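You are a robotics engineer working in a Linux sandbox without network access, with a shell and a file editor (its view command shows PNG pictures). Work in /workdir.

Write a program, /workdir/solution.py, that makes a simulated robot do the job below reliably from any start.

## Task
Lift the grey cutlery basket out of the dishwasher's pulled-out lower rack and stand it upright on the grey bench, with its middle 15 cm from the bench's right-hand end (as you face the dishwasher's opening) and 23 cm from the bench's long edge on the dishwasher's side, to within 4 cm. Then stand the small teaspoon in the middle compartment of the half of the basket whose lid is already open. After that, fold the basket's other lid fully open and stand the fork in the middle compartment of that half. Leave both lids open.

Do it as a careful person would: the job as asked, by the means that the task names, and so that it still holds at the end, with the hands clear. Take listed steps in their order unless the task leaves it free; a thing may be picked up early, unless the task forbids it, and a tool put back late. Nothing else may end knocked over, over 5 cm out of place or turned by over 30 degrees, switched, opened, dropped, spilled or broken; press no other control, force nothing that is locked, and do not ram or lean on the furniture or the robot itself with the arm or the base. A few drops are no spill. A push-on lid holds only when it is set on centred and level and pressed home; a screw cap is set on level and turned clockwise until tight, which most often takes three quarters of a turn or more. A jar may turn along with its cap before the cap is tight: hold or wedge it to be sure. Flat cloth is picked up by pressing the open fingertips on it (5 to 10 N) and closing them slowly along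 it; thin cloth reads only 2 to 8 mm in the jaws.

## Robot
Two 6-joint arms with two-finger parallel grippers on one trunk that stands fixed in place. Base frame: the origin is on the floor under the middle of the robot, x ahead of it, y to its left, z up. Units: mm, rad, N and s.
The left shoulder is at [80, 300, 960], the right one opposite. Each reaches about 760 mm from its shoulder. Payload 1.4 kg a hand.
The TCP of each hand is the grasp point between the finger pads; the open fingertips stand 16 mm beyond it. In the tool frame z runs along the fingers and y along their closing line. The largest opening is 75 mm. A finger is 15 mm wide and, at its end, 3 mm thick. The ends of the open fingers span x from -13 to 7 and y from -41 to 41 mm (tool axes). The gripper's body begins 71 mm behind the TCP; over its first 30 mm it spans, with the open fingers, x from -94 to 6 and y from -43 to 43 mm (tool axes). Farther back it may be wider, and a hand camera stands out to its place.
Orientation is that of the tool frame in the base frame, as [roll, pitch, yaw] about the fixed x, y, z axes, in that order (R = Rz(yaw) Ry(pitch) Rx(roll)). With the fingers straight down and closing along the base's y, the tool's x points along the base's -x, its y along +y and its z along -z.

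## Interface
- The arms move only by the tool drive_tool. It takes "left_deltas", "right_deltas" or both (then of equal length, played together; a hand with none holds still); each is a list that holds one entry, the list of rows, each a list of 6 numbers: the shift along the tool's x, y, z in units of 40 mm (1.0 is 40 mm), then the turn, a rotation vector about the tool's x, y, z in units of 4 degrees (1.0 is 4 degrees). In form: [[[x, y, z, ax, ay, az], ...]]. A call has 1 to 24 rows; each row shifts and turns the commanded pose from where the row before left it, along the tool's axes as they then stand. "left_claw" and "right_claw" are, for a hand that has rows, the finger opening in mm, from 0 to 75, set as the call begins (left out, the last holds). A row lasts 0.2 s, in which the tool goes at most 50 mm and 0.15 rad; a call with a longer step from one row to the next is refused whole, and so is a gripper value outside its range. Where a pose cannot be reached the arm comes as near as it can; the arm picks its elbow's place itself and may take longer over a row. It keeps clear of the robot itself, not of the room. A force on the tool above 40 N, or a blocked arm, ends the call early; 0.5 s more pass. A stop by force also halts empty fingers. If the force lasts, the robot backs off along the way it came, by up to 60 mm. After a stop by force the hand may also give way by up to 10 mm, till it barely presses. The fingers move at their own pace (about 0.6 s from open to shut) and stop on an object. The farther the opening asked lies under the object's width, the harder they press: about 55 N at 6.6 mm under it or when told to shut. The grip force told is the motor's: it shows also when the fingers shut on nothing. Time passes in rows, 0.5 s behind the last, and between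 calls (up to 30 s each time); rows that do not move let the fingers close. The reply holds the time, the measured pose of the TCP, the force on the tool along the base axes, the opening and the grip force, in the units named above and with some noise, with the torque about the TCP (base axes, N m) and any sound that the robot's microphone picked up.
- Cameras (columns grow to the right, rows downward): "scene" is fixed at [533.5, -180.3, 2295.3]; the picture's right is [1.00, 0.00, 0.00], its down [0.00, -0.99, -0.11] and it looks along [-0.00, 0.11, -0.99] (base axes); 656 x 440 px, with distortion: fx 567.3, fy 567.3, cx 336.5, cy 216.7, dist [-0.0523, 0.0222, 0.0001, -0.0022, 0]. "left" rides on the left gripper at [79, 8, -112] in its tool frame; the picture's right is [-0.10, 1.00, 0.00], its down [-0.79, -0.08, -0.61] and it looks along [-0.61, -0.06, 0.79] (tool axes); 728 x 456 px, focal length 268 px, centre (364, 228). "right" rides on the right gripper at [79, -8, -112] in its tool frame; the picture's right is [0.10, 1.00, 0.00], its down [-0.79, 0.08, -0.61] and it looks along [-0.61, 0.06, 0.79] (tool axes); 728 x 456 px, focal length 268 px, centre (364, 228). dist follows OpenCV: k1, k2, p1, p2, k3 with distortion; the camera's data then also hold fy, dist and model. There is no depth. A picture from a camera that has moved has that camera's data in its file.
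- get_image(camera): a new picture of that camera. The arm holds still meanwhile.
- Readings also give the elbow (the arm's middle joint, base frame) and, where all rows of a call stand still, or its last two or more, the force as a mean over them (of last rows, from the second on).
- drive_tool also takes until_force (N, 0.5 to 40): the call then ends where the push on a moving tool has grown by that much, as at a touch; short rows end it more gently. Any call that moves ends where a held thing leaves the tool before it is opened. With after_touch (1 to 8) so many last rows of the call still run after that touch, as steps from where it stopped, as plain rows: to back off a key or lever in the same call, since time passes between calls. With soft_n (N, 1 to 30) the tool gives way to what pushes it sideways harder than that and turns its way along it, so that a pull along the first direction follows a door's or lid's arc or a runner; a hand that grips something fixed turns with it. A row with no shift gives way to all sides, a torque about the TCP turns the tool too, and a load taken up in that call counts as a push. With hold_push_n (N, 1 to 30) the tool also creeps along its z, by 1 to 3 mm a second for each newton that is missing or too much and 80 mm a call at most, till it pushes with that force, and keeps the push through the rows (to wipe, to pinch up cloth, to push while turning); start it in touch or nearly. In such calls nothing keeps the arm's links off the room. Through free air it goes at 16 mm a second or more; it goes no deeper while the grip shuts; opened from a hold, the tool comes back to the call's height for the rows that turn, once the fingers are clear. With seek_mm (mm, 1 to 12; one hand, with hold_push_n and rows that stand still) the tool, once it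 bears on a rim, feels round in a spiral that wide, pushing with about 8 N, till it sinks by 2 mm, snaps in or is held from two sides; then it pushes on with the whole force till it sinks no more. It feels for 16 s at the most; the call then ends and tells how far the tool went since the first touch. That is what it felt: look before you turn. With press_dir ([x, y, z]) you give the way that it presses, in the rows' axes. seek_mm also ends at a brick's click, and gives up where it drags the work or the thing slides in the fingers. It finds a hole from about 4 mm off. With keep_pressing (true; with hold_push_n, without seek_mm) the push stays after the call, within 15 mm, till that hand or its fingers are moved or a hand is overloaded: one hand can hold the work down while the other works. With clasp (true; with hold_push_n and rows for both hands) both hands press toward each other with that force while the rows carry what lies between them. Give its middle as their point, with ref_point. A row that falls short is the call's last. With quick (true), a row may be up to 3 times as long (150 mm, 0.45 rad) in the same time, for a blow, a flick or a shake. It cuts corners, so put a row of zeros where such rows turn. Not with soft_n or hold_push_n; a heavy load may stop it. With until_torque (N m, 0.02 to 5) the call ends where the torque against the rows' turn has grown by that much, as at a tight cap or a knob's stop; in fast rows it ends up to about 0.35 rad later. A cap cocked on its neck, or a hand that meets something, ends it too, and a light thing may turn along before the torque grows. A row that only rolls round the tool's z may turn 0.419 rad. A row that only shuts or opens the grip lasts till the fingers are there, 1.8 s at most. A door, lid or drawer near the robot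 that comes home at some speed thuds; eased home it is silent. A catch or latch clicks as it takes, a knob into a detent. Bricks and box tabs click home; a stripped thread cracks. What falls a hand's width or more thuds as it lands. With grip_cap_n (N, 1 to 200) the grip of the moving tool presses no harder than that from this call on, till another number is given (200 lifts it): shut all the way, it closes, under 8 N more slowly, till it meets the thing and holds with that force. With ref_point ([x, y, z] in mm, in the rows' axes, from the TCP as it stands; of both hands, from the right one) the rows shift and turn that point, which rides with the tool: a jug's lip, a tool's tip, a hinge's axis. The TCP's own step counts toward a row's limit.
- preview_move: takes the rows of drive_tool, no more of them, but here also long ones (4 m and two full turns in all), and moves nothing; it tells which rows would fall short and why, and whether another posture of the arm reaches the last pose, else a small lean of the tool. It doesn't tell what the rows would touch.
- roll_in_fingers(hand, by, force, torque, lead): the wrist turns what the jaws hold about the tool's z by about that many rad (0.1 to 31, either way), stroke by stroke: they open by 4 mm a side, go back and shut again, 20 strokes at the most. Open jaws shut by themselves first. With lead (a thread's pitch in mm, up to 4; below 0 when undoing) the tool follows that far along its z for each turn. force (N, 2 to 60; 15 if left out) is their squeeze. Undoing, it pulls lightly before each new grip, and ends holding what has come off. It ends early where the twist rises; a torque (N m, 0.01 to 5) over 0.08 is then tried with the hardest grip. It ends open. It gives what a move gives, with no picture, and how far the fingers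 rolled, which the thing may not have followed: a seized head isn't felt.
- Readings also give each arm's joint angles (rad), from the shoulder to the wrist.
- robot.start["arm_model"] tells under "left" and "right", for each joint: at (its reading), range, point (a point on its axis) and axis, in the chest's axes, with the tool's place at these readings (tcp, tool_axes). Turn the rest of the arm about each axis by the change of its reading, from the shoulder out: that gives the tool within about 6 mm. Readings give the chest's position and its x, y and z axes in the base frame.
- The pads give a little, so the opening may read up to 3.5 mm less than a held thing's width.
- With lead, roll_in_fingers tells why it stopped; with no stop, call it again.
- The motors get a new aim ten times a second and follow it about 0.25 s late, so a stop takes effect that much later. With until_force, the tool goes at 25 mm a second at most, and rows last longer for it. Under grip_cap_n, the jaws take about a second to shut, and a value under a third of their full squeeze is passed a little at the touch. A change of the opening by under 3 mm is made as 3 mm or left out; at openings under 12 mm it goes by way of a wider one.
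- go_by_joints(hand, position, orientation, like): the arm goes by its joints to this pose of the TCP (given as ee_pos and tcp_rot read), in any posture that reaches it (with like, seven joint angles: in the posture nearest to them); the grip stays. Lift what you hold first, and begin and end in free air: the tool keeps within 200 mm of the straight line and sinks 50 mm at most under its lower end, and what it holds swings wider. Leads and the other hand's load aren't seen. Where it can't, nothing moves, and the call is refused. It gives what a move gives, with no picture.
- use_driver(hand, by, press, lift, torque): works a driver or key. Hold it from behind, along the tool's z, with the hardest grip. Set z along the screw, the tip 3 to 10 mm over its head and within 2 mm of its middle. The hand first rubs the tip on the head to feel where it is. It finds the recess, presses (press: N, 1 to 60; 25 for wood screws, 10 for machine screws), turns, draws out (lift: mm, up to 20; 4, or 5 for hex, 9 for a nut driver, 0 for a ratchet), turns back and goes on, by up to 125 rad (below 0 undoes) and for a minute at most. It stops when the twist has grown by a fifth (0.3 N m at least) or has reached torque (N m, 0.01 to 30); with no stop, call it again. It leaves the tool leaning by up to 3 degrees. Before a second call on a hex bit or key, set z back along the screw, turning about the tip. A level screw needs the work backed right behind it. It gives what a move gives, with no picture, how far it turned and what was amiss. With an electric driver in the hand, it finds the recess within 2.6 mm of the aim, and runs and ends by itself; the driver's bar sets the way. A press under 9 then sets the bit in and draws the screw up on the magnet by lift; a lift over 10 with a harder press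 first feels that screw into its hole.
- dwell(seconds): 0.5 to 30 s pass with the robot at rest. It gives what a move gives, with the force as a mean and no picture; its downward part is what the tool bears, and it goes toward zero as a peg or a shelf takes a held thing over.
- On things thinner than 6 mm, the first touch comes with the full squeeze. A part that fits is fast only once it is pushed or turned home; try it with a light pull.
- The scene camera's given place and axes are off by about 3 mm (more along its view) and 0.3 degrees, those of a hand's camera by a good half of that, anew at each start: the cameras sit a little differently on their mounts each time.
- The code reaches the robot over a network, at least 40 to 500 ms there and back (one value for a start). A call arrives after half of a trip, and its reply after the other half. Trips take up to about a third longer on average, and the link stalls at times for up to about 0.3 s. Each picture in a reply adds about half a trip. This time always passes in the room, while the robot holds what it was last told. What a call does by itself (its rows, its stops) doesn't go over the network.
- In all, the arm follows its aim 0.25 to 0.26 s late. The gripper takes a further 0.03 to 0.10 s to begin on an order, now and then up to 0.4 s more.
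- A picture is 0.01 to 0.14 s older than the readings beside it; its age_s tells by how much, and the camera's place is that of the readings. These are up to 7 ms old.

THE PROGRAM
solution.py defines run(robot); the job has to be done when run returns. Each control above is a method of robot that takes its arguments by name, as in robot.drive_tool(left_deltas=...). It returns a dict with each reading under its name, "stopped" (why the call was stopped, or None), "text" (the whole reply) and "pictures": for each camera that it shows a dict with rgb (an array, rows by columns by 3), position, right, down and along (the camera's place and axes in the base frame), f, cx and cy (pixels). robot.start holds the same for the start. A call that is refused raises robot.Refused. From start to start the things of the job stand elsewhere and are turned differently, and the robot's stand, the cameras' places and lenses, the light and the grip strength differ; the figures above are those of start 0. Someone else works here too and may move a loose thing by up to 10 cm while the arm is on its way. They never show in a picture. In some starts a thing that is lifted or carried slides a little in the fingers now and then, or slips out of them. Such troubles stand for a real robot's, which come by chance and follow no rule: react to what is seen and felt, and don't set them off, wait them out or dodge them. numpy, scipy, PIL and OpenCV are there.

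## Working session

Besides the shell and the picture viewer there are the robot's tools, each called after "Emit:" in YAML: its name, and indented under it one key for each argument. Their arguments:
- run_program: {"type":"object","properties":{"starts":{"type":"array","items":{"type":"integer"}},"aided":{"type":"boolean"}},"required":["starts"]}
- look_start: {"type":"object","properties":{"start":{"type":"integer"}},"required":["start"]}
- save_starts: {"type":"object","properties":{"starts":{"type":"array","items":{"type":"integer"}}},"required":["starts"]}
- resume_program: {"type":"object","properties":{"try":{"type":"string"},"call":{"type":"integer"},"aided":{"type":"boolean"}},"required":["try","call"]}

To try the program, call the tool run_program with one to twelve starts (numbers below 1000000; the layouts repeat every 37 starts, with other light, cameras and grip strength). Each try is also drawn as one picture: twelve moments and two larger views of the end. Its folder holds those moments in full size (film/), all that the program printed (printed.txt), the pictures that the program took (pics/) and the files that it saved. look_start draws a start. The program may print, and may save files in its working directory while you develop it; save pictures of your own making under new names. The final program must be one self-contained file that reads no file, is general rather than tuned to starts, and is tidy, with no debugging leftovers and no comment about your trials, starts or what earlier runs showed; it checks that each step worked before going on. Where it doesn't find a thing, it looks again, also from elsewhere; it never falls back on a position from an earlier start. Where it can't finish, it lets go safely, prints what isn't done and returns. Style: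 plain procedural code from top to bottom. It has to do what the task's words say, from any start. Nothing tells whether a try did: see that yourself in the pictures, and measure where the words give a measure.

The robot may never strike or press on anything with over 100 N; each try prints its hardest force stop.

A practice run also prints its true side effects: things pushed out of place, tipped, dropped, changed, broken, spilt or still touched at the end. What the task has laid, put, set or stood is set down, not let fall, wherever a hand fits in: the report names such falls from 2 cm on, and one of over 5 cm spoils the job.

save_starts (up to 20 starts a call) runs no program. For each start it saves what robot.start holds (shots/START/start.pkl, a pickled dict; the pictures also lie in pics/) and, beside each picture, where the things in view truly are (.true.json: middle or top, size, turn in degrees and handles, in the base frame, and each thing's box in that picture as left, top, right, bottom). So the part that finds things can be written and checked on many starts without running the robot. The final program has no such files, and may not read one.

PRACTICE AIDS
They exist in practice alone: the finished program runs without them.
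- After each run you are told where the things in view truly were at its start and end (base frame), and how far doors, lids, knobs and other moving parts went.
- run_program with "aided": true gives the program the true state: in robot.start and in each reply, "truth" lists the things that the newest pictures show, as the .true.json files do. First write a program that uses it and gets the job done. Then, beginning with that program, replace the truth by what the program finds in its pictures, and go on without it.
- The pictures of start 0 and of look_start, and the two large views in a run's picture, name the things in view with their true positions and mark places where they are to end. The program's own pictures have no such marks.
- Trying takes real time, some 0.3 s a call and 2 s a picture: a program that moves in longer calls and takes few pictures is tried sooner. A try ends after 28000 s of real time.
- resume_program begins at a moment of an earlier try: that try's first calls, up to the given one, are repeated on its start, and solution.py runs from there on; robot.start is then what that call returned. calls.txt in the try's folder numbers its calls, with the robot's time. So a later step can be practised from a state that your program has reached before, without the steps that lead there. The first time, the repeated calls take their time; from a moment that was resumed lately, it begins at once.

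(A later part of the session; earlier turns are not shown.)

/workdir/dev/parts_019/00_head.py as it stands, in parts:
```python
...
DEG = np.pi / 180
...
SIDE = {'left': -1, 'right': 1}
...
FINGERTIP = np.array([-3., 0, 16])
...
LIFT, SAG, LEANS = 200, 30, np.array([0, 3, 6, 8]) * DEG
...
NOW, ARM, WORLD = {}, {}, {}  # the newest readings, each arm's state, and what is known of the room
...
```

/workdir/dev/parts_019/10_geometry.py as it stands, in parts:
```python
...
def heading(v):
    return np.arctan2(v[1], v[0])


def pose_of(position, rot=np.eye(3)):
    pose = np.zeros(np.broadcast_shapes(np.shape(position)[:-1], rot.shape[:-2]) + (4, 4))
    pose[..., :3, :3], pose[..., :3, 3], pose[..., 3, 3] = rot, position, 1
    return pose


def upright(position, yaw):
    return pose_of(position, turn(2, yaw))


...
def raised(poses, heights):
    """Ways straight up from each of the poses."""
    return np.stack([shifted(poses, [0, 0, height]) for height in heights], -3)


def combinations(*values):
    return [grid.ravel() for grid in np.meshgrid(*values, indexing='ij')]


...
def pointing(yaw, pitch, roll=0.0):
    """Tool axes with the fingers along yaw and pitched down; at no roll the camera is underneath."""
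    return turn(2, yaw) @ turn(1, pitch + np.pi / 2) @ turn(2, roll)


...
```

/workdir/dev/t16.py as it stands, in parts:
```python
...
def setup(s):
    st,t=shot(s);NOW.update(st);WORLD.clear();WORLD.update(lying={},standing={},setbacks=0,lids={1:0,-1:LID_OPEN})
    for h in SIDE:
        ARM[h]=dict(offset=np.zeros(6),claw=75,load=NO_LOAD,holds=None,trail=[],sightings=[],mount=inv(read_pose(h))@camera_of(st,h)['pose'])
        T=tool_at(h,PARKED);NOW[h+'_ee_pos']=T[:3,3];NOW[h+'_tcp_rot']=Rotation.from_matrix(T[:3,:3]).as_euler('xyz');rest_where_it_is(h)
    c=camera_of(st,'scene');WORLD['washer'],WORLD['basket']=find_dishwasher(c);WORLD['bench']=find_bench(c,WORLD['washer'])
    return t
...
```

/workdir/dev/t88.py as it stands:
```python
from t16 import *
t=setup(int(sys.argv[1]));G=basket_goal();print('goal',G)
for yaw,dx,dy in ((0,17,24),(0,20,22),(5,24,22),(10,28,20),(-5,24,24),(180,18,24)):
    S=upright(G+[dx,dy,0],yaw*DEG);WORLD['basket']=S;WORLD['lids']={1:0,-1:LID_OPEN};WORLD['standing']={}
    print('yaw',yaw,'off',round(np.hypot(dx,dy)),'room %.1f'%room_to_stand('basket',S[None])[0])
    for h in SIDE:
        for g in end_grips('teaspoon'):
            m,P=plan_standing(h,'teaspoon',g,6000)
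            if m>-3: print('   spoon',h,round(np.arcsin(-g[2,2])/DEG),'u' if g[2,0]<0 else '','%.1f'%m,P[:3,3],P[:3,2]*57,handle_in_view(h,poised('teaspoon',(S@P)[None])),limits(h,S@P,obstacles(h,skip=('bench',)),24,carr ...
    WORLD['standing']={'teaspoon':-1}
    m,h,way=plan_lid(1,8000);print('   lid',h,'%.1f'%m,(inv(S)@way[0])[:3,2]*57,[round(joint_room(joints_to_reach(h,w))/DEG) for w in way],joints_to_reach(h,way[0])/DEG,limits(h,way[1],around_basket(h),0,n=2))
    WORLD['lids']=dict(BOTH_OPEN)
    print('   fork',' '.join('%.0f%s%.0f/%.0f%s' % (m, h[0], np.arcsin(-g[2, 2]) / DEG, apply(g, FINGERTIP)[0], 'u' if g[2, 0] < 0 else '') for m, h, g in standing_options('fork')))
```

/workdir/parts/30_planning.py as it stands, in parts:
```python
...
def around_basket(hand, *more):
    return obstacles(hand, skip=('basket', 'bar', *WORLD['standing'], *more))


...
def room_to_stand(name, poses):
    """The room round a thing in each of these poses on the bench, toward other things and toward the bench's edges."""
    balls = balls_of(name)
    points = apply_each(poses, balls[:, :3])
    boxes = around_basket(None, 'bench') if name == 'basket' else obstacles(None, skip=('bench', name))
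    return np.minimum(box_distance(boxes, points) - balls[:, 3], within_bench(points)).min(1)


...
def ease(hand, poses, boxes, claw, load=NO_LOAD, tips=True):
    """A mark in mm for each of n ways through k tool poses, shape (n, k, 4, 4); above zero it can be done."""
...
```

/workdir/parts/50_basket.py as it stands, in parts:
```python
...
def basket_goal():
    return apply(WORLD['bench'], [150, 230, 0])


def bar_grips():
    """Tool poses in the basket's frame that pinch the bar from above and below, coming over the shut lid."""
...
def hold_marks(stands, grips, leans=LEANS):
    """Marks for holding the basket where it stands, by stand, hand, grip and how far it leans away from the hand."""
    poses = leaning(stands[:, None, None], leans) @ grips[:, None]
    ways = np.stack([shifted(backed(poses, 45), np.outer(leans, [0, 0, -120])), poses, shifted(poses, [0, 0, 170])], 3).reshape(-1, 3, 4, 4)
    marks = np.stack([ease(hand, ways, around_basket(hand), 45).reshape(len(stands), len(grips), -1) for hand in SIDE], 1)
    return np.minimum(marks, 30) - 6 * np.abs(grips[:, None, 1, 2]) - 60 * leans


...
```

```bash
cd /workdir; for d in runs/019* runs/02*; do echo $d $(stat -c '%y' $d/printed.txt | cut -c1-19) $(stat -c '%y' $d/solution.py | cut -c1-19) $(wc -l < $d/calls.txt) $(ls $d/pics/*.png | wc -l); done; cat dev/t16.py; cat runs/020_start54/printed.txt | cut -c1-200
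```

```text
runs/019_start13 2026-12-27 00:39:19 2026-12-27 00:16:18 346 61
runs/019_start21 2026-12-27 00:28:45 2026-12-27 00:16:14 256 48
runs/019_start30 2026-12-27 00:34:07 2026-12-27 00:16:17 324 58
runs/020_start53 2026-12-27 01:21:41 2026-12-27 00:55:31 426 73
runs/020_start54 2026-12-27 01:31:17 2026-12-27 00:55:32 606 108
runs/020_start58 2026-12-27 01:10:51 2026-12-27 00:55:32 275 53
runs/020_start62 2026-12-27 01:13:03 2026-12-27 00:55:32 260 53
runs/021_start0 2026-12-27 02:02:39 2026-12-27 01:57:54 55 19
runs/021_start12 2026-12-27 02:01:55 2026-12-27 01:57:52 54 14
runs/021_start17 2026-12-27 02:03:36 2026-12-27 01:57:54 75 18
runs/021_start5 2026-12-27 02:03:32 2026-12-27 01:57:54 71 16
runs/022_start22 3
runs/023_start22 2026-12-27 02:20:23 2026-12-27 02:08:47 111 27
runs/023_start23 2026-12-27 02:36:39 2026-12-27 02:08:48 219 45
from load import *
def setup(s):
    st,t=shot(s);NOW.update(st);WORLD.clear();WORLD.update(lying={},standing={},setbacks=0,lids={1:0,-1:LID_OPEN})
    for h in SIDE:
        ARM[h]=dict(offset=np.zeros(6),claw=75,load=NO_LOAD,holds=None,trail=[],sightings=[],mount=inv(read_pose(h))@camera_of(st,h)['pose'])
        T=tool_at(h,PARKED);NOW[h+'_ee_pos']=T[:3,3];NOW[h+'_tcp_rot']=Rotation.from_matrix(T[:3,:3]).as_euler('xyz');rest_where_it_is(h)
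    c=camera_of(st,'scene');WORLD['washer'],WORLD['basket']=find_dishwasher(c);WORLD['bench']=find_bench(c,WORLD['washer'])
    return t
def true_cutlery(t):
    for n in CUTLERY:
        if n in t:
            c=np.array(t[n]['centre']);h=np.array(t[n]['handles'][0]);WORLD['lying'][n]=upright([c[0],c[1],710],heading(c-h))
find teaspoon [410.6 179.6 710. ] {'teaspoon': array([417.8, 175.5])}
find fork [228.2 206.7 710. ] {'fork': array([234.2, 209. ])}
basket off by [ 360.7 -179.6  127. ]
stand [328.4 -37.5 710. ] -104.9 worth 20.041188382095555 20.041188382095555 5
room for teaspoon 36.0 36.0
room for fork 30.841720581054688 9.5
early relay fork 30.841720581054688 left [303.9 194.4 710. ] 90.1 [-0.6  0.  -0.8] 0.0
fork seen [229.8 203.9 707.5] -56.06732935815282
fork tracked [234.7 209.7 708.7] -56.12588002014804 0.5803923286698662
29 touch l t 57.4 p [224.7 224.7 733.2] err [ 0.3 -0.3  7.7] [ 0.3  0.3 -0.2] F [-0.1, -0.9, 6.5] open 50.0
sits [-18.7   1.2  24.5] [-18.5   0.   18.9] 14.7
in hand 0.53 [ 0.  -1.8 -0.3] [-0.3 -0.1  0.2]
carry right [-56.8  -5.    0. ] 1.0 6.0 [328.4 -37.5 710. ] -104.9 22.6103052896078
basket seen [ 1.2 -1.6  2.4] [   56.9   -57.4 22424.2]
55 lifted r t 101.9 p [ 693.3 -235.4 1220.3] err [  4.    0.2 -32.5] [-0.7  5.   0.2] F [-6.8, 0.2, -5.3] open 13.4
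58 foot miss [ -6.8  -4.9 207.7] r t 113.2 p [ 335.9  -21.6 1129.6] err [  3.    1.3 -12.3] [-1.7  2.6 -0.7] F [-1.2, 0.2, -0.3] open 13.4
held miss [ 8.6 -3.8  0. ] 1.975361248413172
60 foot miss [ -6.6  -4.4 188.7] r t 114.5 p [ 329.3  -18.  1110.6] err [  4.2   1.3 -14.3] [-1.5  2.9 -0.5] F [4.2, 1.4, -1.6] open 13.4
61 foot miss [ -8.6  -5.2 133.3] r t 115.9 p [ 326.2  -18.8 1055.3] err [  1.1   0.5 -11.7] [-1.5  2.6 -0.4] F [0.2, -1.3, 0.7] open 13.4
held miss [ 0.6 -1.2  0. ] 0.0003105277684878647
63 foot miss [-9.1 -4.6 76.3] r t 117.5 p [324.6 -16.6 998.2] err [  0.1   1.5 -11.1] [-1.7  2.5 -0.3] F [-0.4, -0.8, 0.8] open 13.4
64 foot miss [-9.3 -5.5 31.3] r t 119.0 p [324.4 -17.8 953.3] err [ -0.    0.4 -10.4] [-1.6  2.4 -0.4] F [-0.1, -0.2, 0.1] open 13.4
74 touch r t 127.2 p [325.7 -16.7 927.8] err [1.2 1.4 4.1] [ 0.3 -1.7 -0.1] F [-1.5, -0.8, 3.9] open 13.4
75 righted r t 129.0 p [322.7 -36.7 925. ] err [4.1 3.4 8.7] [ 1.1 -2.1  0.2] F [1.6, 2.0, 3.2] open 13.4
77 let go r t 131.4 p [322.6 -36.  925.3] err [-0.1  0.7  0.3] [0.1 0.  0.1] F [-3.3, -1.0, 1.3] open 36.3
basket off by [-3.  15.9  0.1]
basket off by [-3.3 16.2  0.1]
basket seen [ 3.8 -1.   0.2] [   52.4    22.5 22562.7]
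lids [ 1.8 90.2]
basket off by [-3.2 16.1  0.2]
teaspoon options 11l56/-48 11l64/-48 [30. 30.]
teaspoon seen [421.7 178.  713.2] -102.6150669281921
teaspoon tracked [417.8 177.5 712. ] -102.01594727045067 0.39282950049971993
103 touch l t 179.6 p [429.6 230.2 731.7] err [ 0.5 -0.5  6.8] [-0.4  0.2  0.4] F [-4.6, -0.8, 4.5] open 49.6
sits [-53.5   0.9  19.8] [-54.5   0.   18.9] 8.0
in hand 0.62 [-0.5 -0.  -0.2] [ 0.   0.1 -0.1]
basket seen [9.6 0.6 1.1] [   46.5    28.8 22565.7]
in hand 0.36 [ 0.1 -0.1  0.3] [-0.5 -0.   0.4]
basket seen None [   29.3    46.2 22669.7]
Setback: the left hand does not see the basket where it was
   at call 113 t 195.0 ['stand_piece', 'put_in_basket', 'poise_piece', 'confirm_basket']
find teaspoon [412.9 179.3 710. ] {'fork': array([302.7, 205.1]), 'teaspoon': array([421.2, 176.6])}
basket off by [-3.1 15.8  0.1]
teaspoon options 11l56/-48 11l64/-48 [30. 30.]
teaspoon seen [422.4 175.9 713.3] -100.71361841085299
teaspoon tracked [419.3 176.  713.1] -101.02406124720542 0.38135199392261676
153 touch l t 263.4 p [429.7 228.9 731.7] err [ 0.  -0.6  5.7] [-0.7  0.2  0.1] F [-4.3, -1.8, 4.5] open 50.0
sits [-53.5   0.   18.6] [-54.5   0.   18.9] 8.0
in hand 0.62 [ 0.   1.  -0.1] [-0.2 -0.1  0.9]
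basket seen [ 6.6  0.  -3.4] [   69.6    17.7 22682. ]
in hand 0.27 [ 0.2 -0.2 -0.3] [ 0.   0.2 -0.7]
basket seen None [   30.5    47.2 22640.4]
Setback: the left hand does not see the basket where it was
   at call 163 t 278.6 ['stand_piece', 'put_in_basket', 'poise_piece', 'confirm_basket']
find teaspoon [417.9 177.9 710. ] {'fork': array([302.7, 205.3]), 'teaspoon': array([426.6, 175.6])}
basket off by [-3.  16.   0.2]
teaspoon options 11l56/-48 11l64/-48 [30. 30.]
teaspoon seen [427.6 175.4 711.1] -98.86821337467259
teaspoon tracked [424.6 174.9 712. ] -99.63437100934533 0.3779487931524716
203 touch l t 346.5 p [434.8 229.  731.6] err [1.1 0.4 6.8] [ 0.1 -0.2  0.2] F [-4.5, 0.2, 5.4] open 50.0
sits [-54.8   2.4  19.7] [-54.5   0.   18.9] 8.0
in hand 0.69 [ 0.7 -0.1 -0.1] [-0.1 -0.  -0.2]
basket seen [13.2 -0.3  1.3] [   71.6     2.9 22584.1]
in hand 0.35 [-3.  -1.  -0.1] [-0.5  0.1 -0.4]
basket seen None [   30.5    58.  22629. ]
Setback: the left hand does not see the basket where it was
   at call 216 t 364.5 ['stand_piece', 'put_in_basket', 'poise_piece', 'confirm_basket']
find teaspoon [420.4 172.9 710. ] {'teaspoon': array([429. , 170.4])}
basket off by [-3.3 16.3  0.1]
teaspoon options 11l56/-48 10l64/-48 [30. 30.]
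teaspoon seen [430.3 169.5 710.5] -98.11446721530808
teaspoon tracked [427.1 168.1 709.7] -98.11423257404353 0.3909622757352873
257 touch l t 434.6 p [435.6 221.2 731.8] err [ 0.8 -0.8  5.3] [-0.2  0.3  0.3] F [-3.0, 0.2, 4.3] open 49.6
sits [-53.6   1.9  22.4] [-54.5   0.   18.9] 7.8
in hand 0.71 [-0.4 -0.9 -0.4] [-0.   0.1 -1.2]
basket seen [ 9.4 -4.1  0.2] [   35.9    61.3 22683. ]
in hand 0.34 [-0.2  1.   0.3] [ 0.3 -0.  -0.6]
basket seen [ 0.4  2.9 -1.1] [   35.3    42.1 22589.7]
standing 11.229415893554688 [-47.2   4.  132.7]
basket seen None [   28.4    65.  22578. ]
272 foot [-54.5   0.2 133.9] l t 456.2 p [356.5   3.8 967.3] err [ 0.7 -0.7  0.4] [ 0.3 -0.2  0.4] F [1.4, -0.6, 1.8] open 7.8
275 foot [-54.3  -1.3  98.6] l t 459.3 p [355.5   4.6 932. ] err [-0.3  0.   0.1] [-0.  -0.   0.1] F [0.7, 0.3, -0.3] open 7.8
276 foot [-54.5  -3.3  57.8] l t 460.9 p [354.8   4.6 891.1] err [-1.1  0.  -0.8] [0.3 0.4 0. ] F [0.2, 0.3, 1.9] open 7.8
277 foot [-54.8  -3.7  23.7] l t 462.3 p [354.8   4.8 857.1] err [-1.1  0.2  0.1] [0.3 0.5 0. ] F [0.5, -0.3, 1.9] open 7.8
284 touch [-50.4   1.4   2.1] l t 468.0 p [357.2   1.7 835.6] err [ 1.4 -2.8  6.7] [-0.8 -0.2 -0.1] F [0.3, -0.3, 3.5] open 7.8
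basket off by [-3.  15.8  0.1]
basket seen [-5.  -5.1  0.4] [   86.9   -65.  22425. ]
lids [ 0.2 82.8]
lid plan 29.587783530023263 right [-52.7   3.5 -21.4]
303 swept r t 502.3 p [314.1 -75.9 917.3] err [-2.  -1.8 -0.1] [-0.3  0.2  0.4] F [-2.4, -2.4, 2.6] open 0.0
basket off by [-3.  16.9  0.1]
basket seen [-4.3 -4.4 -1.7] [   58.9   -91.  22445.1]
lids [88.  82.8]
basket off by [-3.1 16.8  0.1]
fork options 13r56/-72 13r56/-56 13r74/-56 13r64/-72 13r64/-56 10r56/-72u 10r48/-72u 10r56/-56u 10r48/-56u [-132.1 -135.7 -134.2 -130.4 -133.8  -55.4  -54.6  -56.1  -56.5]
relay fork 12.68010900471202 left [303.8 254.4 710. ] 120.09999999999998 [-0.7  0.  -0.7] 0.0
fork seen [301.5 199.  708.3] 82.1971063765549
fork tracked [299.3 202.1 708.9] 82.76140752108364 0.4239679732345217
323 touch l t 545.5 p [293.7 159.5 728.5] err [-0.2  0.1  7. ] [-0.7  0.3  0. ] F [-2.7, 4.0, 13.9] open 49.4
sits [-42.7  -2.8  19.4] [-43.1   0.   14.6] 8.8
in hand 0.46 [ 7.4  1.4 -0.1] [0.2 0.3 0.2]
basket off by [-3.1 16.9  0.1]
fork options 13r56/-72 13r56/-56 13r74/-56 13r64/-72 13r64/-56 10r56/-72u 10r48/-72u 10r56/-56u 10r48/-56u [-11.9  -0.4  12.7   0.1  11.5 -11.5 -16.2  -0.1  -4.8]
fork seen [302.9 257.  709.2] 118.86306105230155
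fork tracked [297.7 257.9 707.5] 118.54087613613574 0.26070812937804144
364 touch r t 597.9 p [327.5 211.3 733.4] err [2.3 4.  9.8] [ 0.8 -0.7  0.3] F [-1.9, -3.8, 1.7] open 50.0
Setback: the right hand does not hold the fork: it is 0.0 mm open
   at call 365 t 599.5 ['stand_piece', 'pick_up', 'take_hold', 'check_grip']
find fork [ 314.9 -137.7  710. ] {}
find fork [313.  251.8 710. ] {'fork': array([314.3, 246.4])}
basket off by [-2.9 16.5  0.1]
fork options 13r56/-72 13r56/-56 13r74/-56 13r64/-72 13r64/-56 10r56/-72u 10r48/-72u 10r56/-56u 10r48/-56u [-17.8  -6.3  12.   -5.6   6.  -15.1 -12.2  -6.  -10.8]
relay fork 12.967299667240024 left [303.8 254.4 710. ] 120.09999999999998 [-0.3  0.  -1. ] 0.0
fork seen [315.6 245.9 708.3] 119.91512246565816
fork tracked [316.6 247.4 708. ] 120.38800498703945 0.503896368413783
389 touch l t 657.1 p [341.1 205.4 729.3] err [-0.1  0.   6.7] [0.1 0.  0.3] F [-2.1, 1.3, 9.9] open 49.8
sits [-49.9  -1.4  21.3] [-48.7   0.   16.5] 9.2
Setback: the left arm was stopped: stopped in row 6 (left hand): the held thing left the tool; the commanded pose is now the measured one
   at call 391 t 660.7 ['stand_piece', 'pick_up', 'glide', 'drive']
find fork [315.6 240.6 710. ] {'fork': array([318.8, 248.1])}
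basket off by [-3.  17.   0.1]
fork options 13r56/-72 13r56/-56 13r74/-56 13r64/-72 13r64/-56 10r56/-72u 10r48/-72u 10r56/-56u 10r48/-56u [-14.7  -3.3   4.9  -2.8   8.7  -9.5  -7.2  -3.   -7.3]
relay fork 12.967299667240024 left [303.8 254.4 710. ] 120.09999999999998 [ 0.  0. -1.] 0.0
fork seen [316.1 244.2 708.2] 120.6581100380555
fork tracked [315.6 248.2 709.4] 120.59831670766201 0.37062735551660375
412 touch l t 703.3 p [325.8 229.1 728.9] err [-1.  -0.2  5.5] [ 0.2  0.1 -0.4] F [-2.1, 1.3, 7.4] open 49.8
sits [-22.3  -0.8  19.1] [-22.   0.  16.] 8.0
in hand 0.61 [ 3.7  1.1 -0.2] [-0.2  0.1 -0. ]
basket off by [-3.1 16.7  0.1]
fork options 13r56/-72 13r56/-56 13r74/-56 13r64/-72 13r64/-56 10r56/-72u 10r48/-72u 10r56/-56u 10r48/-56u [-11.6  -0.2  13.    0.3  11.7 -11.3 -16.    0.2  -4.5]
fork seen [292.3 262.6 704.9] 119.34853537102602
fork tracked [287.  260.  704.1] 119.15764502403329 0.37750281722143664
452 touch r t 753.9 p [320.2 212.4 720.9] err [ 3.8  5.  16.1] [ 0.9 -0.6 -0.1] F [-4.9, -5.9, 3.1] open 50.0
sits [-56.1  -8.6  17. ] [-60.3   0.   18.8] 9.2
in hand 0.53 [-5.6  1.6 -0.4] [0.1 0.  1.1]
Setback: the right arm was stopped: stopped in row 7 (right hand): the held thing left the tool; the commanded pose is now the measured one
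   at call 457 t 761.3 ['stand_piece', 'put_in_basket', 'poise_piece', 'measure_basket', 'look_from', 'travel', 'drive']
find fork [425.4 180.1 710. ] {'fork': array([428.8, 178.1])}
basket off by [-3.  16.9  0.1]
fork options 13r56/-72 13r56/-56 13r74/-56 13r64/-72 13r64/-56 10r56/-72u 10r48/-72u 10r56/-56u 10r48/-56u [-205.2 -205.2 -205.2 -205.2 -205.2 -205.2 -205.2 -205.2 -205.2]
relay fork 12.78152009832459 left [303.8 254.4 710. ] 120.09999999999998 [-0.7  0.  -0.7] 0.0
fork seen [425.3 178.4 708.9] 126.60535933300551
fork tracked [428.9 176.4 711.4] 126.85446919269356 0.38360433582401826
484 touch l t 811.6 p [437.3 166.8 730.7] err [ 1.2 -0.   6.7] [-0.1 -0.   0.3] F [-3.2, 0.8, 7.8] open 49.8
sits [-15.4  -4.7  19. ] [-12.1   0.   14.6] 7.6
in hand 0.37 [ 3.2  0.5 -1.3] [-0.4  0.1  0.6]
basket off by [-3.2 16.9  0.1]
fork options 13r56/-72 13r56/-56 13r74/-56 13r64/-72 13r64/-56 10r56/-72u 10r48/-72u 10r56/-56u 10r48/-56u [-11.8  -0.4  12.8   0.1  11.6 -11.5 -16.2  -0.   -4.7]
fork seen [295.5 268.7 703. ] 119.58345632338533
fork tracked [292.7 265.1 702.3] 118.97456738351612 0.3769604037748509
521 touch r t 860.3 p [322.7 218.2 728.7] err [2.1 3.4 6.4] [ 0.8 -0.5  0.2] F [-6.4, -7.5, 1.2] open 50.0
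Setback: the right hand does not hold the fork: it is 0.0 mm open
   at call 522 t 861.7 ['stand_piece', 'pick_up', 'take_hold', 'check_grip']
find fork [305.7 253.7 710. ] {'fork': array([306.8, 256.1])}
basket off by [-3.2 16.6  0.1]
fork options 13r56/-72 13r56/-56 13r74/-56 13r64/-72 13r64/-56 10r56/-72u 10r48/-72u 10r56/-56u 10r48/-56u [ 3.1  7.8 10.8 18.4 15.7 18.6 13.9 30.  25.4]
fork seen [293.8 266.8 708. ] 119.28982643877495
fork tracked [295.3 263.6 708.8] 119.05066801065274 0.30894248542916086
558 touch r t 922.5 p [329.7 209.2 720.1] err [ 1.6  4.5 13.8] [ 0.6 -0.4 -0. ] F [-2.8, -5.8, 4.1] open 50.0
sits [-61.3  -5.5  11.3] [-67.4   0.   15.5] 9.7
in hand 0.0 [0. 0. 0.] [ 0. -0. -0.]
basket seen [-8.9 -8.5 -1.1] [   67.7   -51.7 22461.6]
in hand 0.0 [0. 0. 0.] [-0.  0.  0.]
basket seen [3.7 8.4 0.5] [   77.8   -61.7 22443.8]
standing 8.17913818359375 [ 54.9  -7.2 171.7]
575 foot [ 54.4   5.1 132.8] r t 954.7 p [ 306.4  -91.3 1006.9] err [ 0.2 -0.7  0.6] [ 0.  -0.1  0. ] F [-1.6, 0.9, 2.4] open 9.7
576 foot [54.3  4.4 96.9] r t 956.2 p [305.8 -91.1 971. ] err [-0.4 -0.5 -0.3] [0.  0.  0.2] F [2.6, -1.8, 1.3] open 9.7
577 foot [54.3  6.4 57. ] r t 957.6 p [307.  -91.4 931. ] err [ 0.8 -0.8 -0.2] [ 0.  -0.2  0.2] F [-0.5, -0.3, 0.9] open 9.7
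578 foot [54.3  7.  21.3] r t 959.0 p [306.9 -91.6 895.3] err [ 0.7 -1.  -0.9] [ 0.1 -0.4  0.1] F [-1.2, -1.0, 2.4] open 9.7
584 touch [48.   7.   3.7] r t 964.1 p [307.5 -89.7 877.7] err [1.3 0.9 5.4] [ 1.5 -0.7  0.6] F [0.2, -1.5, 4.5] open 9.7
basket off by [-3.3 16.8  0.1]
basket seen [-3.8  3.4 10.6] [   77.1  -127.2 22351.5]
lids [91.8 82.8]
basket off by [-2.9 16.7  0.1]
basket seen None [   28.3  -141.6 22332.1]
Setback: the left hand does not see the basket where it was
   at call 596 t 986.1 ['check_the_end', 'open_lid', 'measure_basket', 'confirm_basket']
basket off by [-3.  16.6  0.1]
basket seen [-2.5  2.4  5.7] [   63.5  -108.8 22394.9]
lids [91.8 82.8]
basket off by [-3.3 16.5  0.1]
basket seen [11.  -0.5 -0.4] [   45.5    34.5 22378.5]
lids [91.8 91.8]
basket off by [-3.3 16.5  0.1]
Done.stat: cannot statx 'runs/022_start22/printed.txt': No such file or directory
stat: cannot statx 'runs/022_start22/solution.py': No such file or directory
bash: runs/022_start22/calls.txt: No such file or directory
```

```bash
cd /workdir; export OMP_NUM_THREADS=1 OPENBLAS_NUM_THREADS=1; cat > dev/t90.py <<'E'
from t16 import *
def top_grips():
    y, slope, roll = combinations([-35, 35], np.arange(40, 141, 10) * DEG, [0, np.pi])
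    return pose_of(np.c_[0 * y, y, 203.5 + 0 * y], pointing(np.pi / 2+0*y, slope, roll)) @ pose_of(-FINGERTIP), np.c_[y,slope/DEG,roll/DEG]
G,par=top_grips()
def marks(B):
    WORLD['basket']=B
    T=B@G
    return np.array([ease(h,raised(T,(0,60)),around_basket(h),45) for h in SIDE])
for s in (22,23):
    t=setup(s);g=basket_goal();print('goal',g,'washer',WORLD['washer'][:3,3],heading(WORLD['washer'][:,0])/DEG, 'bench',WORLD['bench'][:3,3],heading(WORLD['bench'][:,0])/DEG);B0=WORLD['basket']
    print('basket',B0[:3,3],heading(B0[:,0])/DEG)
    grips=bar_grips();here=hold_marks(B0[None],grips,LEANS[:1])
    x, y, yaw = combinations(np.arange(100, 520, 40), np.arange(130, 620, 40), np.arange(0, 360, 20) * DEG)
    others = WORLD['bench'] @ upright(np.c_[x, y, 0 * x], yaw);others=others[room_to_stand('basket', others) > 20]
    m0=np.minimum(here,hold_marks(others,grips)).max((1,2,3))
    S=upright(g+[17,24,0],0);m=marks(S)
    for h,r in zip(SIDE,m): print(h,[(p.tolist(),round(v)) for p,v in zip(par.round(),r) if v>5])
    res=[]
    for o,v in zip(others,m0):
        if v>8:
            mm=np.minimum(marks(o),m);res.append((min(v,mm.max()),o[:2,3],round(heading(o[:,0])/DEG),round(v),round(mm.max()),par[mm.max(0).argmax()]))
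    res.sort(key=lambda r:-r[0]);print(len(res));[print(r) for r in res[:12]]
E
python3 dev/t90.py; python3 dev/t88.py 22
```

```text
goal [ 242.5 -304.9  710. ] washer [ 525.1 -641.9    0. ] -59.8 bench [ -26.  -362.4  710. ] -44.79999999999998
basket [ 367.4 -696.2  837.2] 120.03264337976273
left []
right [([-35.0, 60.0, 180.0], 5), ([-35.0, 70.0, 0.0], 9), ([-35.0, 70.0, 180.0], 15), ([-35.0, 80.0, 0.0], 19), ([-35.0, 80.0, 180.0], 21), ([-35.0, 90.0, 0.0], 24), ([-35.0, 90.0, 180.0], 25), ([-35.0, 100.0, 0.0], 24), ([-35.0, 100.0, 180.0], 24), ([-35.0, 110.0, 0.0], 20), ([-35.0, 110.0, 180.0], 18), ([-35.0, 120.0, 0.0], 14), ([-35.0, 120.0, 180.0], 7), ([-35.0, 130.0, 0.0], 5), ([35.0, 50.0, 0.0], 13), ([35.0, 60.0, 0.0], 26), ([35.0, 60.0, 180.0], 26), ([35.0, 70.0, 0.0], 32), ([35.0, 70.0, 180.0], 29), ([35.0, 80.0, 0.0], 32), ([35.0, 80.0, 180.0], 28), ([35.0, 90.0, 0.0], 27), ([35.0, 90.0, 180.0], 23), ([35.0, 100.0, 0.0], 19), ([35.0, 100.0, 180.0], 14), ([35.0, 110.0, 0.0], 9)]
260
(np.float64(23.314208984375), array([446.8, -84.9]), -125, 23, 26, array([ 35.,  60., 180.]))
(np.float64(23.314208984375), array([475. , -56.6]), -125, 23, 26, array([ 35.,  60., 180.]))
(np.float64(23.314208984375), array([ 418.8, -169.9]), -125, 23, 32, array([35., 70.,  0.]))
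(np.float64(23.314208984375), array([ 447. , -141.5]), -125, 23, 32, array([35., 70.,  0.]))
(np.float64(23.314208984375), array([ 475.2, -113.1]), -125, 23, 26, array([35., 60.,  0.]))
(np.float64(23.314208984375), array([ 475.2, -113.1]), -105, 23, 26, array([35., 60.,  0.]))
(np.float64(23.314208984375), array([ 503.5, -141.3]), -125, 23, 26, array([35., 60.,  0.]))
(np.float64(23.2476806640625), array([ 390.6, -198.3]), 155, 23, 24, array([-35., 100., 180.]))
(np.float64(23.2476806640625), array([ 418.8, -169.9]), 155, 23, 24, array([-35., 100., 180.]))
(np.float64(22.79847667632655), array([ 362.2, -170.1]), -125, 23, 32, array([35., 80.,  0.]))
(np.float64(22.79847667632655), array([ 390.4, -141.7]), -125, 23, 32, array([35., 70.,  0.]))
(np.float64(22.79847667632655), array([ 418.6, -113.3]), -125, 23, 32, array([35., 70.,  0.]))
goal [ 229.7 -304.4  710. ] washer [ 513.4 -634.4    0. ] -59.89999999999999 bench [ -39.1 -360.5  710. ] -45.099999999999994
basket [ 355.7 -688.8  837.1] 120.12551659370965
left []
right [([-35.0, 70.0, 0.0], 5), ([-35.0, 70.0, 180.0], 12), ([-35.0, 80.0, 0.0], 16), ([-35.0, 80.0, 180.0], 19), ([-35.0, 90.0, 0.0], 21), ([-35.0, 90.0, 180.0], 22), ([-35.0, 100.0, 0.0], 21), ([-35.0, 100.0, 180.0], 21), ([-35.0, 110.0, 0.0], 17), ([-35.0, 110.0, 180.0], 15), ([-35.0, 120.0, 0.0], 11), ([35.0, 50.0, 0.0], 9), ([35.0, 60.0, 0.0], 23), ([35.0, 60.0, 180.0], 23), ([35.0, 70.0, 0.0], 29), ([35.0, 70.0, 180.0], 26), ([35.0, 80.0, 0.0], 30), ([35.0, 80.0, 180.0], 25), ([35.0, 90.0, 0.0], 25), ([35.0, 90.0, 180.0], 20), ([35.0, 100.0, 0.0], 17), ([35.0, 100.0, 180.0], 11), ([35.0, 110.0, 0.0], 7)]
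237
(np.float64(23.15185546875), array([ 463.3, -113.9]), -105, 23, 27, array([35., 70.,  0.]))
(np.float64(23.1507568359375), array([ 435. , -142.1]), -125, 23, 29, array([35., 70.,  0.]))
(np.float64(22.663696012779504), array([435.1, -85.6]), -125, 23, 26, array([ 35.,  70., 180.]))
(np.float64(22.64038352182401), array([463.4, -57.3]), -125, 23, 23, array([ 35.,  60., 180.]))
(np.float64(22.64038352182401), array([ 519.8, -170.6]), -145, 23, 23, array([ 35.,  60., 180.]))
(np.float64(22.64038352182401), array([ 548.1, -198.9]), -145, 23, 23, array([ 35.,  60., 180.]))
(np.float64(22.62892101226405), array([ 350.1, -170.3]), -125, 23, 30, array([35., 80.,  0.]))
(np.float64(22.62892101226405), array([ 378.4, -142. ]), -125, 23, 30, array([35., 80.,  0.]))
(np.float64(22.62892101226405), array([ 406.8, -113.8]), -125, 23, 29, array([35., 70.,  0.]))
(np.float64(22.62464855132655), array([ 463.3, -170.5]), -125, 23, 29, array([35., 70.,  0.]))
(np.float64(22.62257335601405), array([ 435. , -142.1]), -105, 23, 29, array([35., 70.,  0.]))
(np.float64(22.589231930278626), array([ 463.3, -113.9]), -125, 23, 23, array([35., 60.,  0.]))
goal [ 242.5 -304.9  710. ]
yaw 0 off 29 room 9.0
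   spoon right 56  -0.5 [-47.3 -17.1 133.2] [ 38.2 -19.5 -37.5] [ True] -24 hand[  87.    0. -114.   22.]~box[242. 864.  63.] | 1 hand[  40.    0. -112.   12.]~box[96. 96. 69.] joints 1
   spoon right 64  -2.3 [-54.9 -40.6 124.9] [ 31.8 -26.1 -39.4] [ True] -25 hand[  87.    0. -114.   22.]~box[242. 864.  63.] | -8 load~box[162.  85.  90.] joints 1
   lid left -6.9 [-33.4 -46.   -4.9] [10, 11, 11, 12, 12, 13, 14, 15, 17, 13] [ 46.6  85.6  37.4  -7.9  11.7 -47.3] 10 hand[  87.    0. -114.   22.]~box[1700.  730.  100.] | 62 limb4~box[96. 96. 69.] joints 11
   fork 10l64/-56
yaw 0 off 30 room 5.8
   spoon right 56  -1.5 [-47.3 -17.1 133.2] [ 38.2 -19.5 -37.5] [ True] -24 hand[  87.    0. -114.   22.]~box[242. 864.  63.] | 2 hand[  40.    0. -112.   12.]~box[96. 96. 69.] joints 1
   spoon right 64  -0.1 [-53.  -36.6 124.4] [ 31.4 -25.8 -40. ] [ True] -24 hand[  87.    0. -114.   22.]~box[242. 864.  63.] | -4 load~box[162.  85.  90.] joints 1
   lid left -7.5 [-33.4 -46.   -4.9] [9, 11, 11, 12, 12, 13, 14, 15, 17, 13] [ 46.5  87.6  33.2  -5.5  11.6 -47.4] 10 hand[  87.    0. -114.   22.]~box[1700.  730.  100.] | 61 limb4~box[96. 96. 69.] joints 11
   fork 10l64/-56
yaw 5 off 33 room 5.3
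   spoon right 56  -0.8 [-58.3  12.6 139. ] [ 37.9  22.7 -36. ] [ True] -23 hand[  87.    0. -114.   22.]~box[242. 864.  63.] | 2 hand[  60.    0. -112.   12.]~box[96. 96. 69.] joints 1
   spoon right 74  -1.1 [-36.1   3.7 125.2] [ 41.8 -27.8 -27. ] [ True] -42 hand[  87.    0. -114.   22.]~box[242. 864.  63.] | -0 hand[-57.  29. -35.   2.]~box[ 70. 198.   6.] joints 1
   lid left -6.9 [-33.4 -46.   -4.9] [14, 16, 16, 16, 17, 18, 19, 20, 22, 18] [ 46.   79.6  52.3 -23.6  15.8 -40.3] 10 hand[  87.    0. -114.   22.]~box[1700.  730.  100.] | 66 limb4~box[96. 96. 69.] joints 16
   fork 10l64/-56 9l56/-56
yaw 10 off 34 room 4.0
   spoon right 56  -0.0 [-55.3  23.5 131.2] [ 36.5  21.2 -38.3] [ True] -23 hand[  87.    0. -114.   22.]~box[242. 864.  63.] | 1 hand[ 5. 20. -5.  2.]~box[  5. 226. 128.] joints 1
   lid left -3.6 [-42.9 -37.5  -0.3] [4, 6, 6, 6, 7, 8, 9, 10, 12, 8] [ 44.4  88.5  43.3 -38.4   5.6 -45.8] 16 hand[  87.    0. -114.   22.]~box[1700.  730.  100.] | 57 limb4~box[96. 96. 69.] joints 6
   fork 10l56/-56 10l64/-56
yaw -5 off 34 room 5.0
   spoon left 56  -2.5 [-52.6  42.  135.9] [ 12.8 -51.6 -20.5] [False] 3 hand[-32.  34. -73.  12.]~box[ 70. 198.   6.] | 3 load~box[162.  85.  90.] joints 46
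   spoon right 56  -1.1 [-55.1 -10.4 139.5] [ 37.2  27.1 -33.7] [ True] -31 hand[  87.    0. -114.   22.]~box[242. 864.  63.] | -12 hand[  60.    0. -112.   12.]~box[96. 96. 69.] joints 1
   lid left -17.8 [-25.  -51.2  -1.2] [1, 2, 2, 2, 2, 2, 2, 2, 3, 2] [  47.4   91.7   47.6  -44.9   16.4 -116.8] 31 hand[-84. -34. -73.  12.]~box[1700.  730.  100.] | 55 limb4~box[96. 96. 69.] joints 2
   fork 6l74/-72 6l64/-72 5l74/-56
yaw 180 off 30 room 8.5
   spoon left 56  2.6 [-55.6 -23.9 136.3] [ 17.6  47.2 -26.6] [ True] 4 hand[ 5. 17.  5.  2.]~box[  5. 226. 128.] | 5 hand[-57. -29. -35.   2.]~box[ 70. 198.   6.] joints 42
   spoon left 64  5.0 [-52.  -32.6 134.7] [ 28.   46.5 -17.2] [ True] 5 hand[ 5. 20. -5.  2.]~box[  5. 226. 128.] | 8 load~box[162.  85.  90.] joints 25
   spoon left 74  4.5 [-46.5 -26.6 134. ] [ 31.   46.2 -12.3] [ True] 6 hand[  5.  23. -15.   2.]~box[  5. 226. 128.] | 7 hand[-57. -29. -35.   2.]~box[ 70. 198.   6.] joints 20
   lid left -3.4 [-55.8  11.5  -2.3] [1, 4, 4, 5, 5, 6, 8, 9, 11, 6] [ 99.2  69.8  71.   -6.7 176.6  89.9] -61 limb3~box[  80.   80. 1144.] | -40 hand[ -6. -11. -73.  12.]~box[242. 864.  63.] joints 4
   fork -1r56/-56
```

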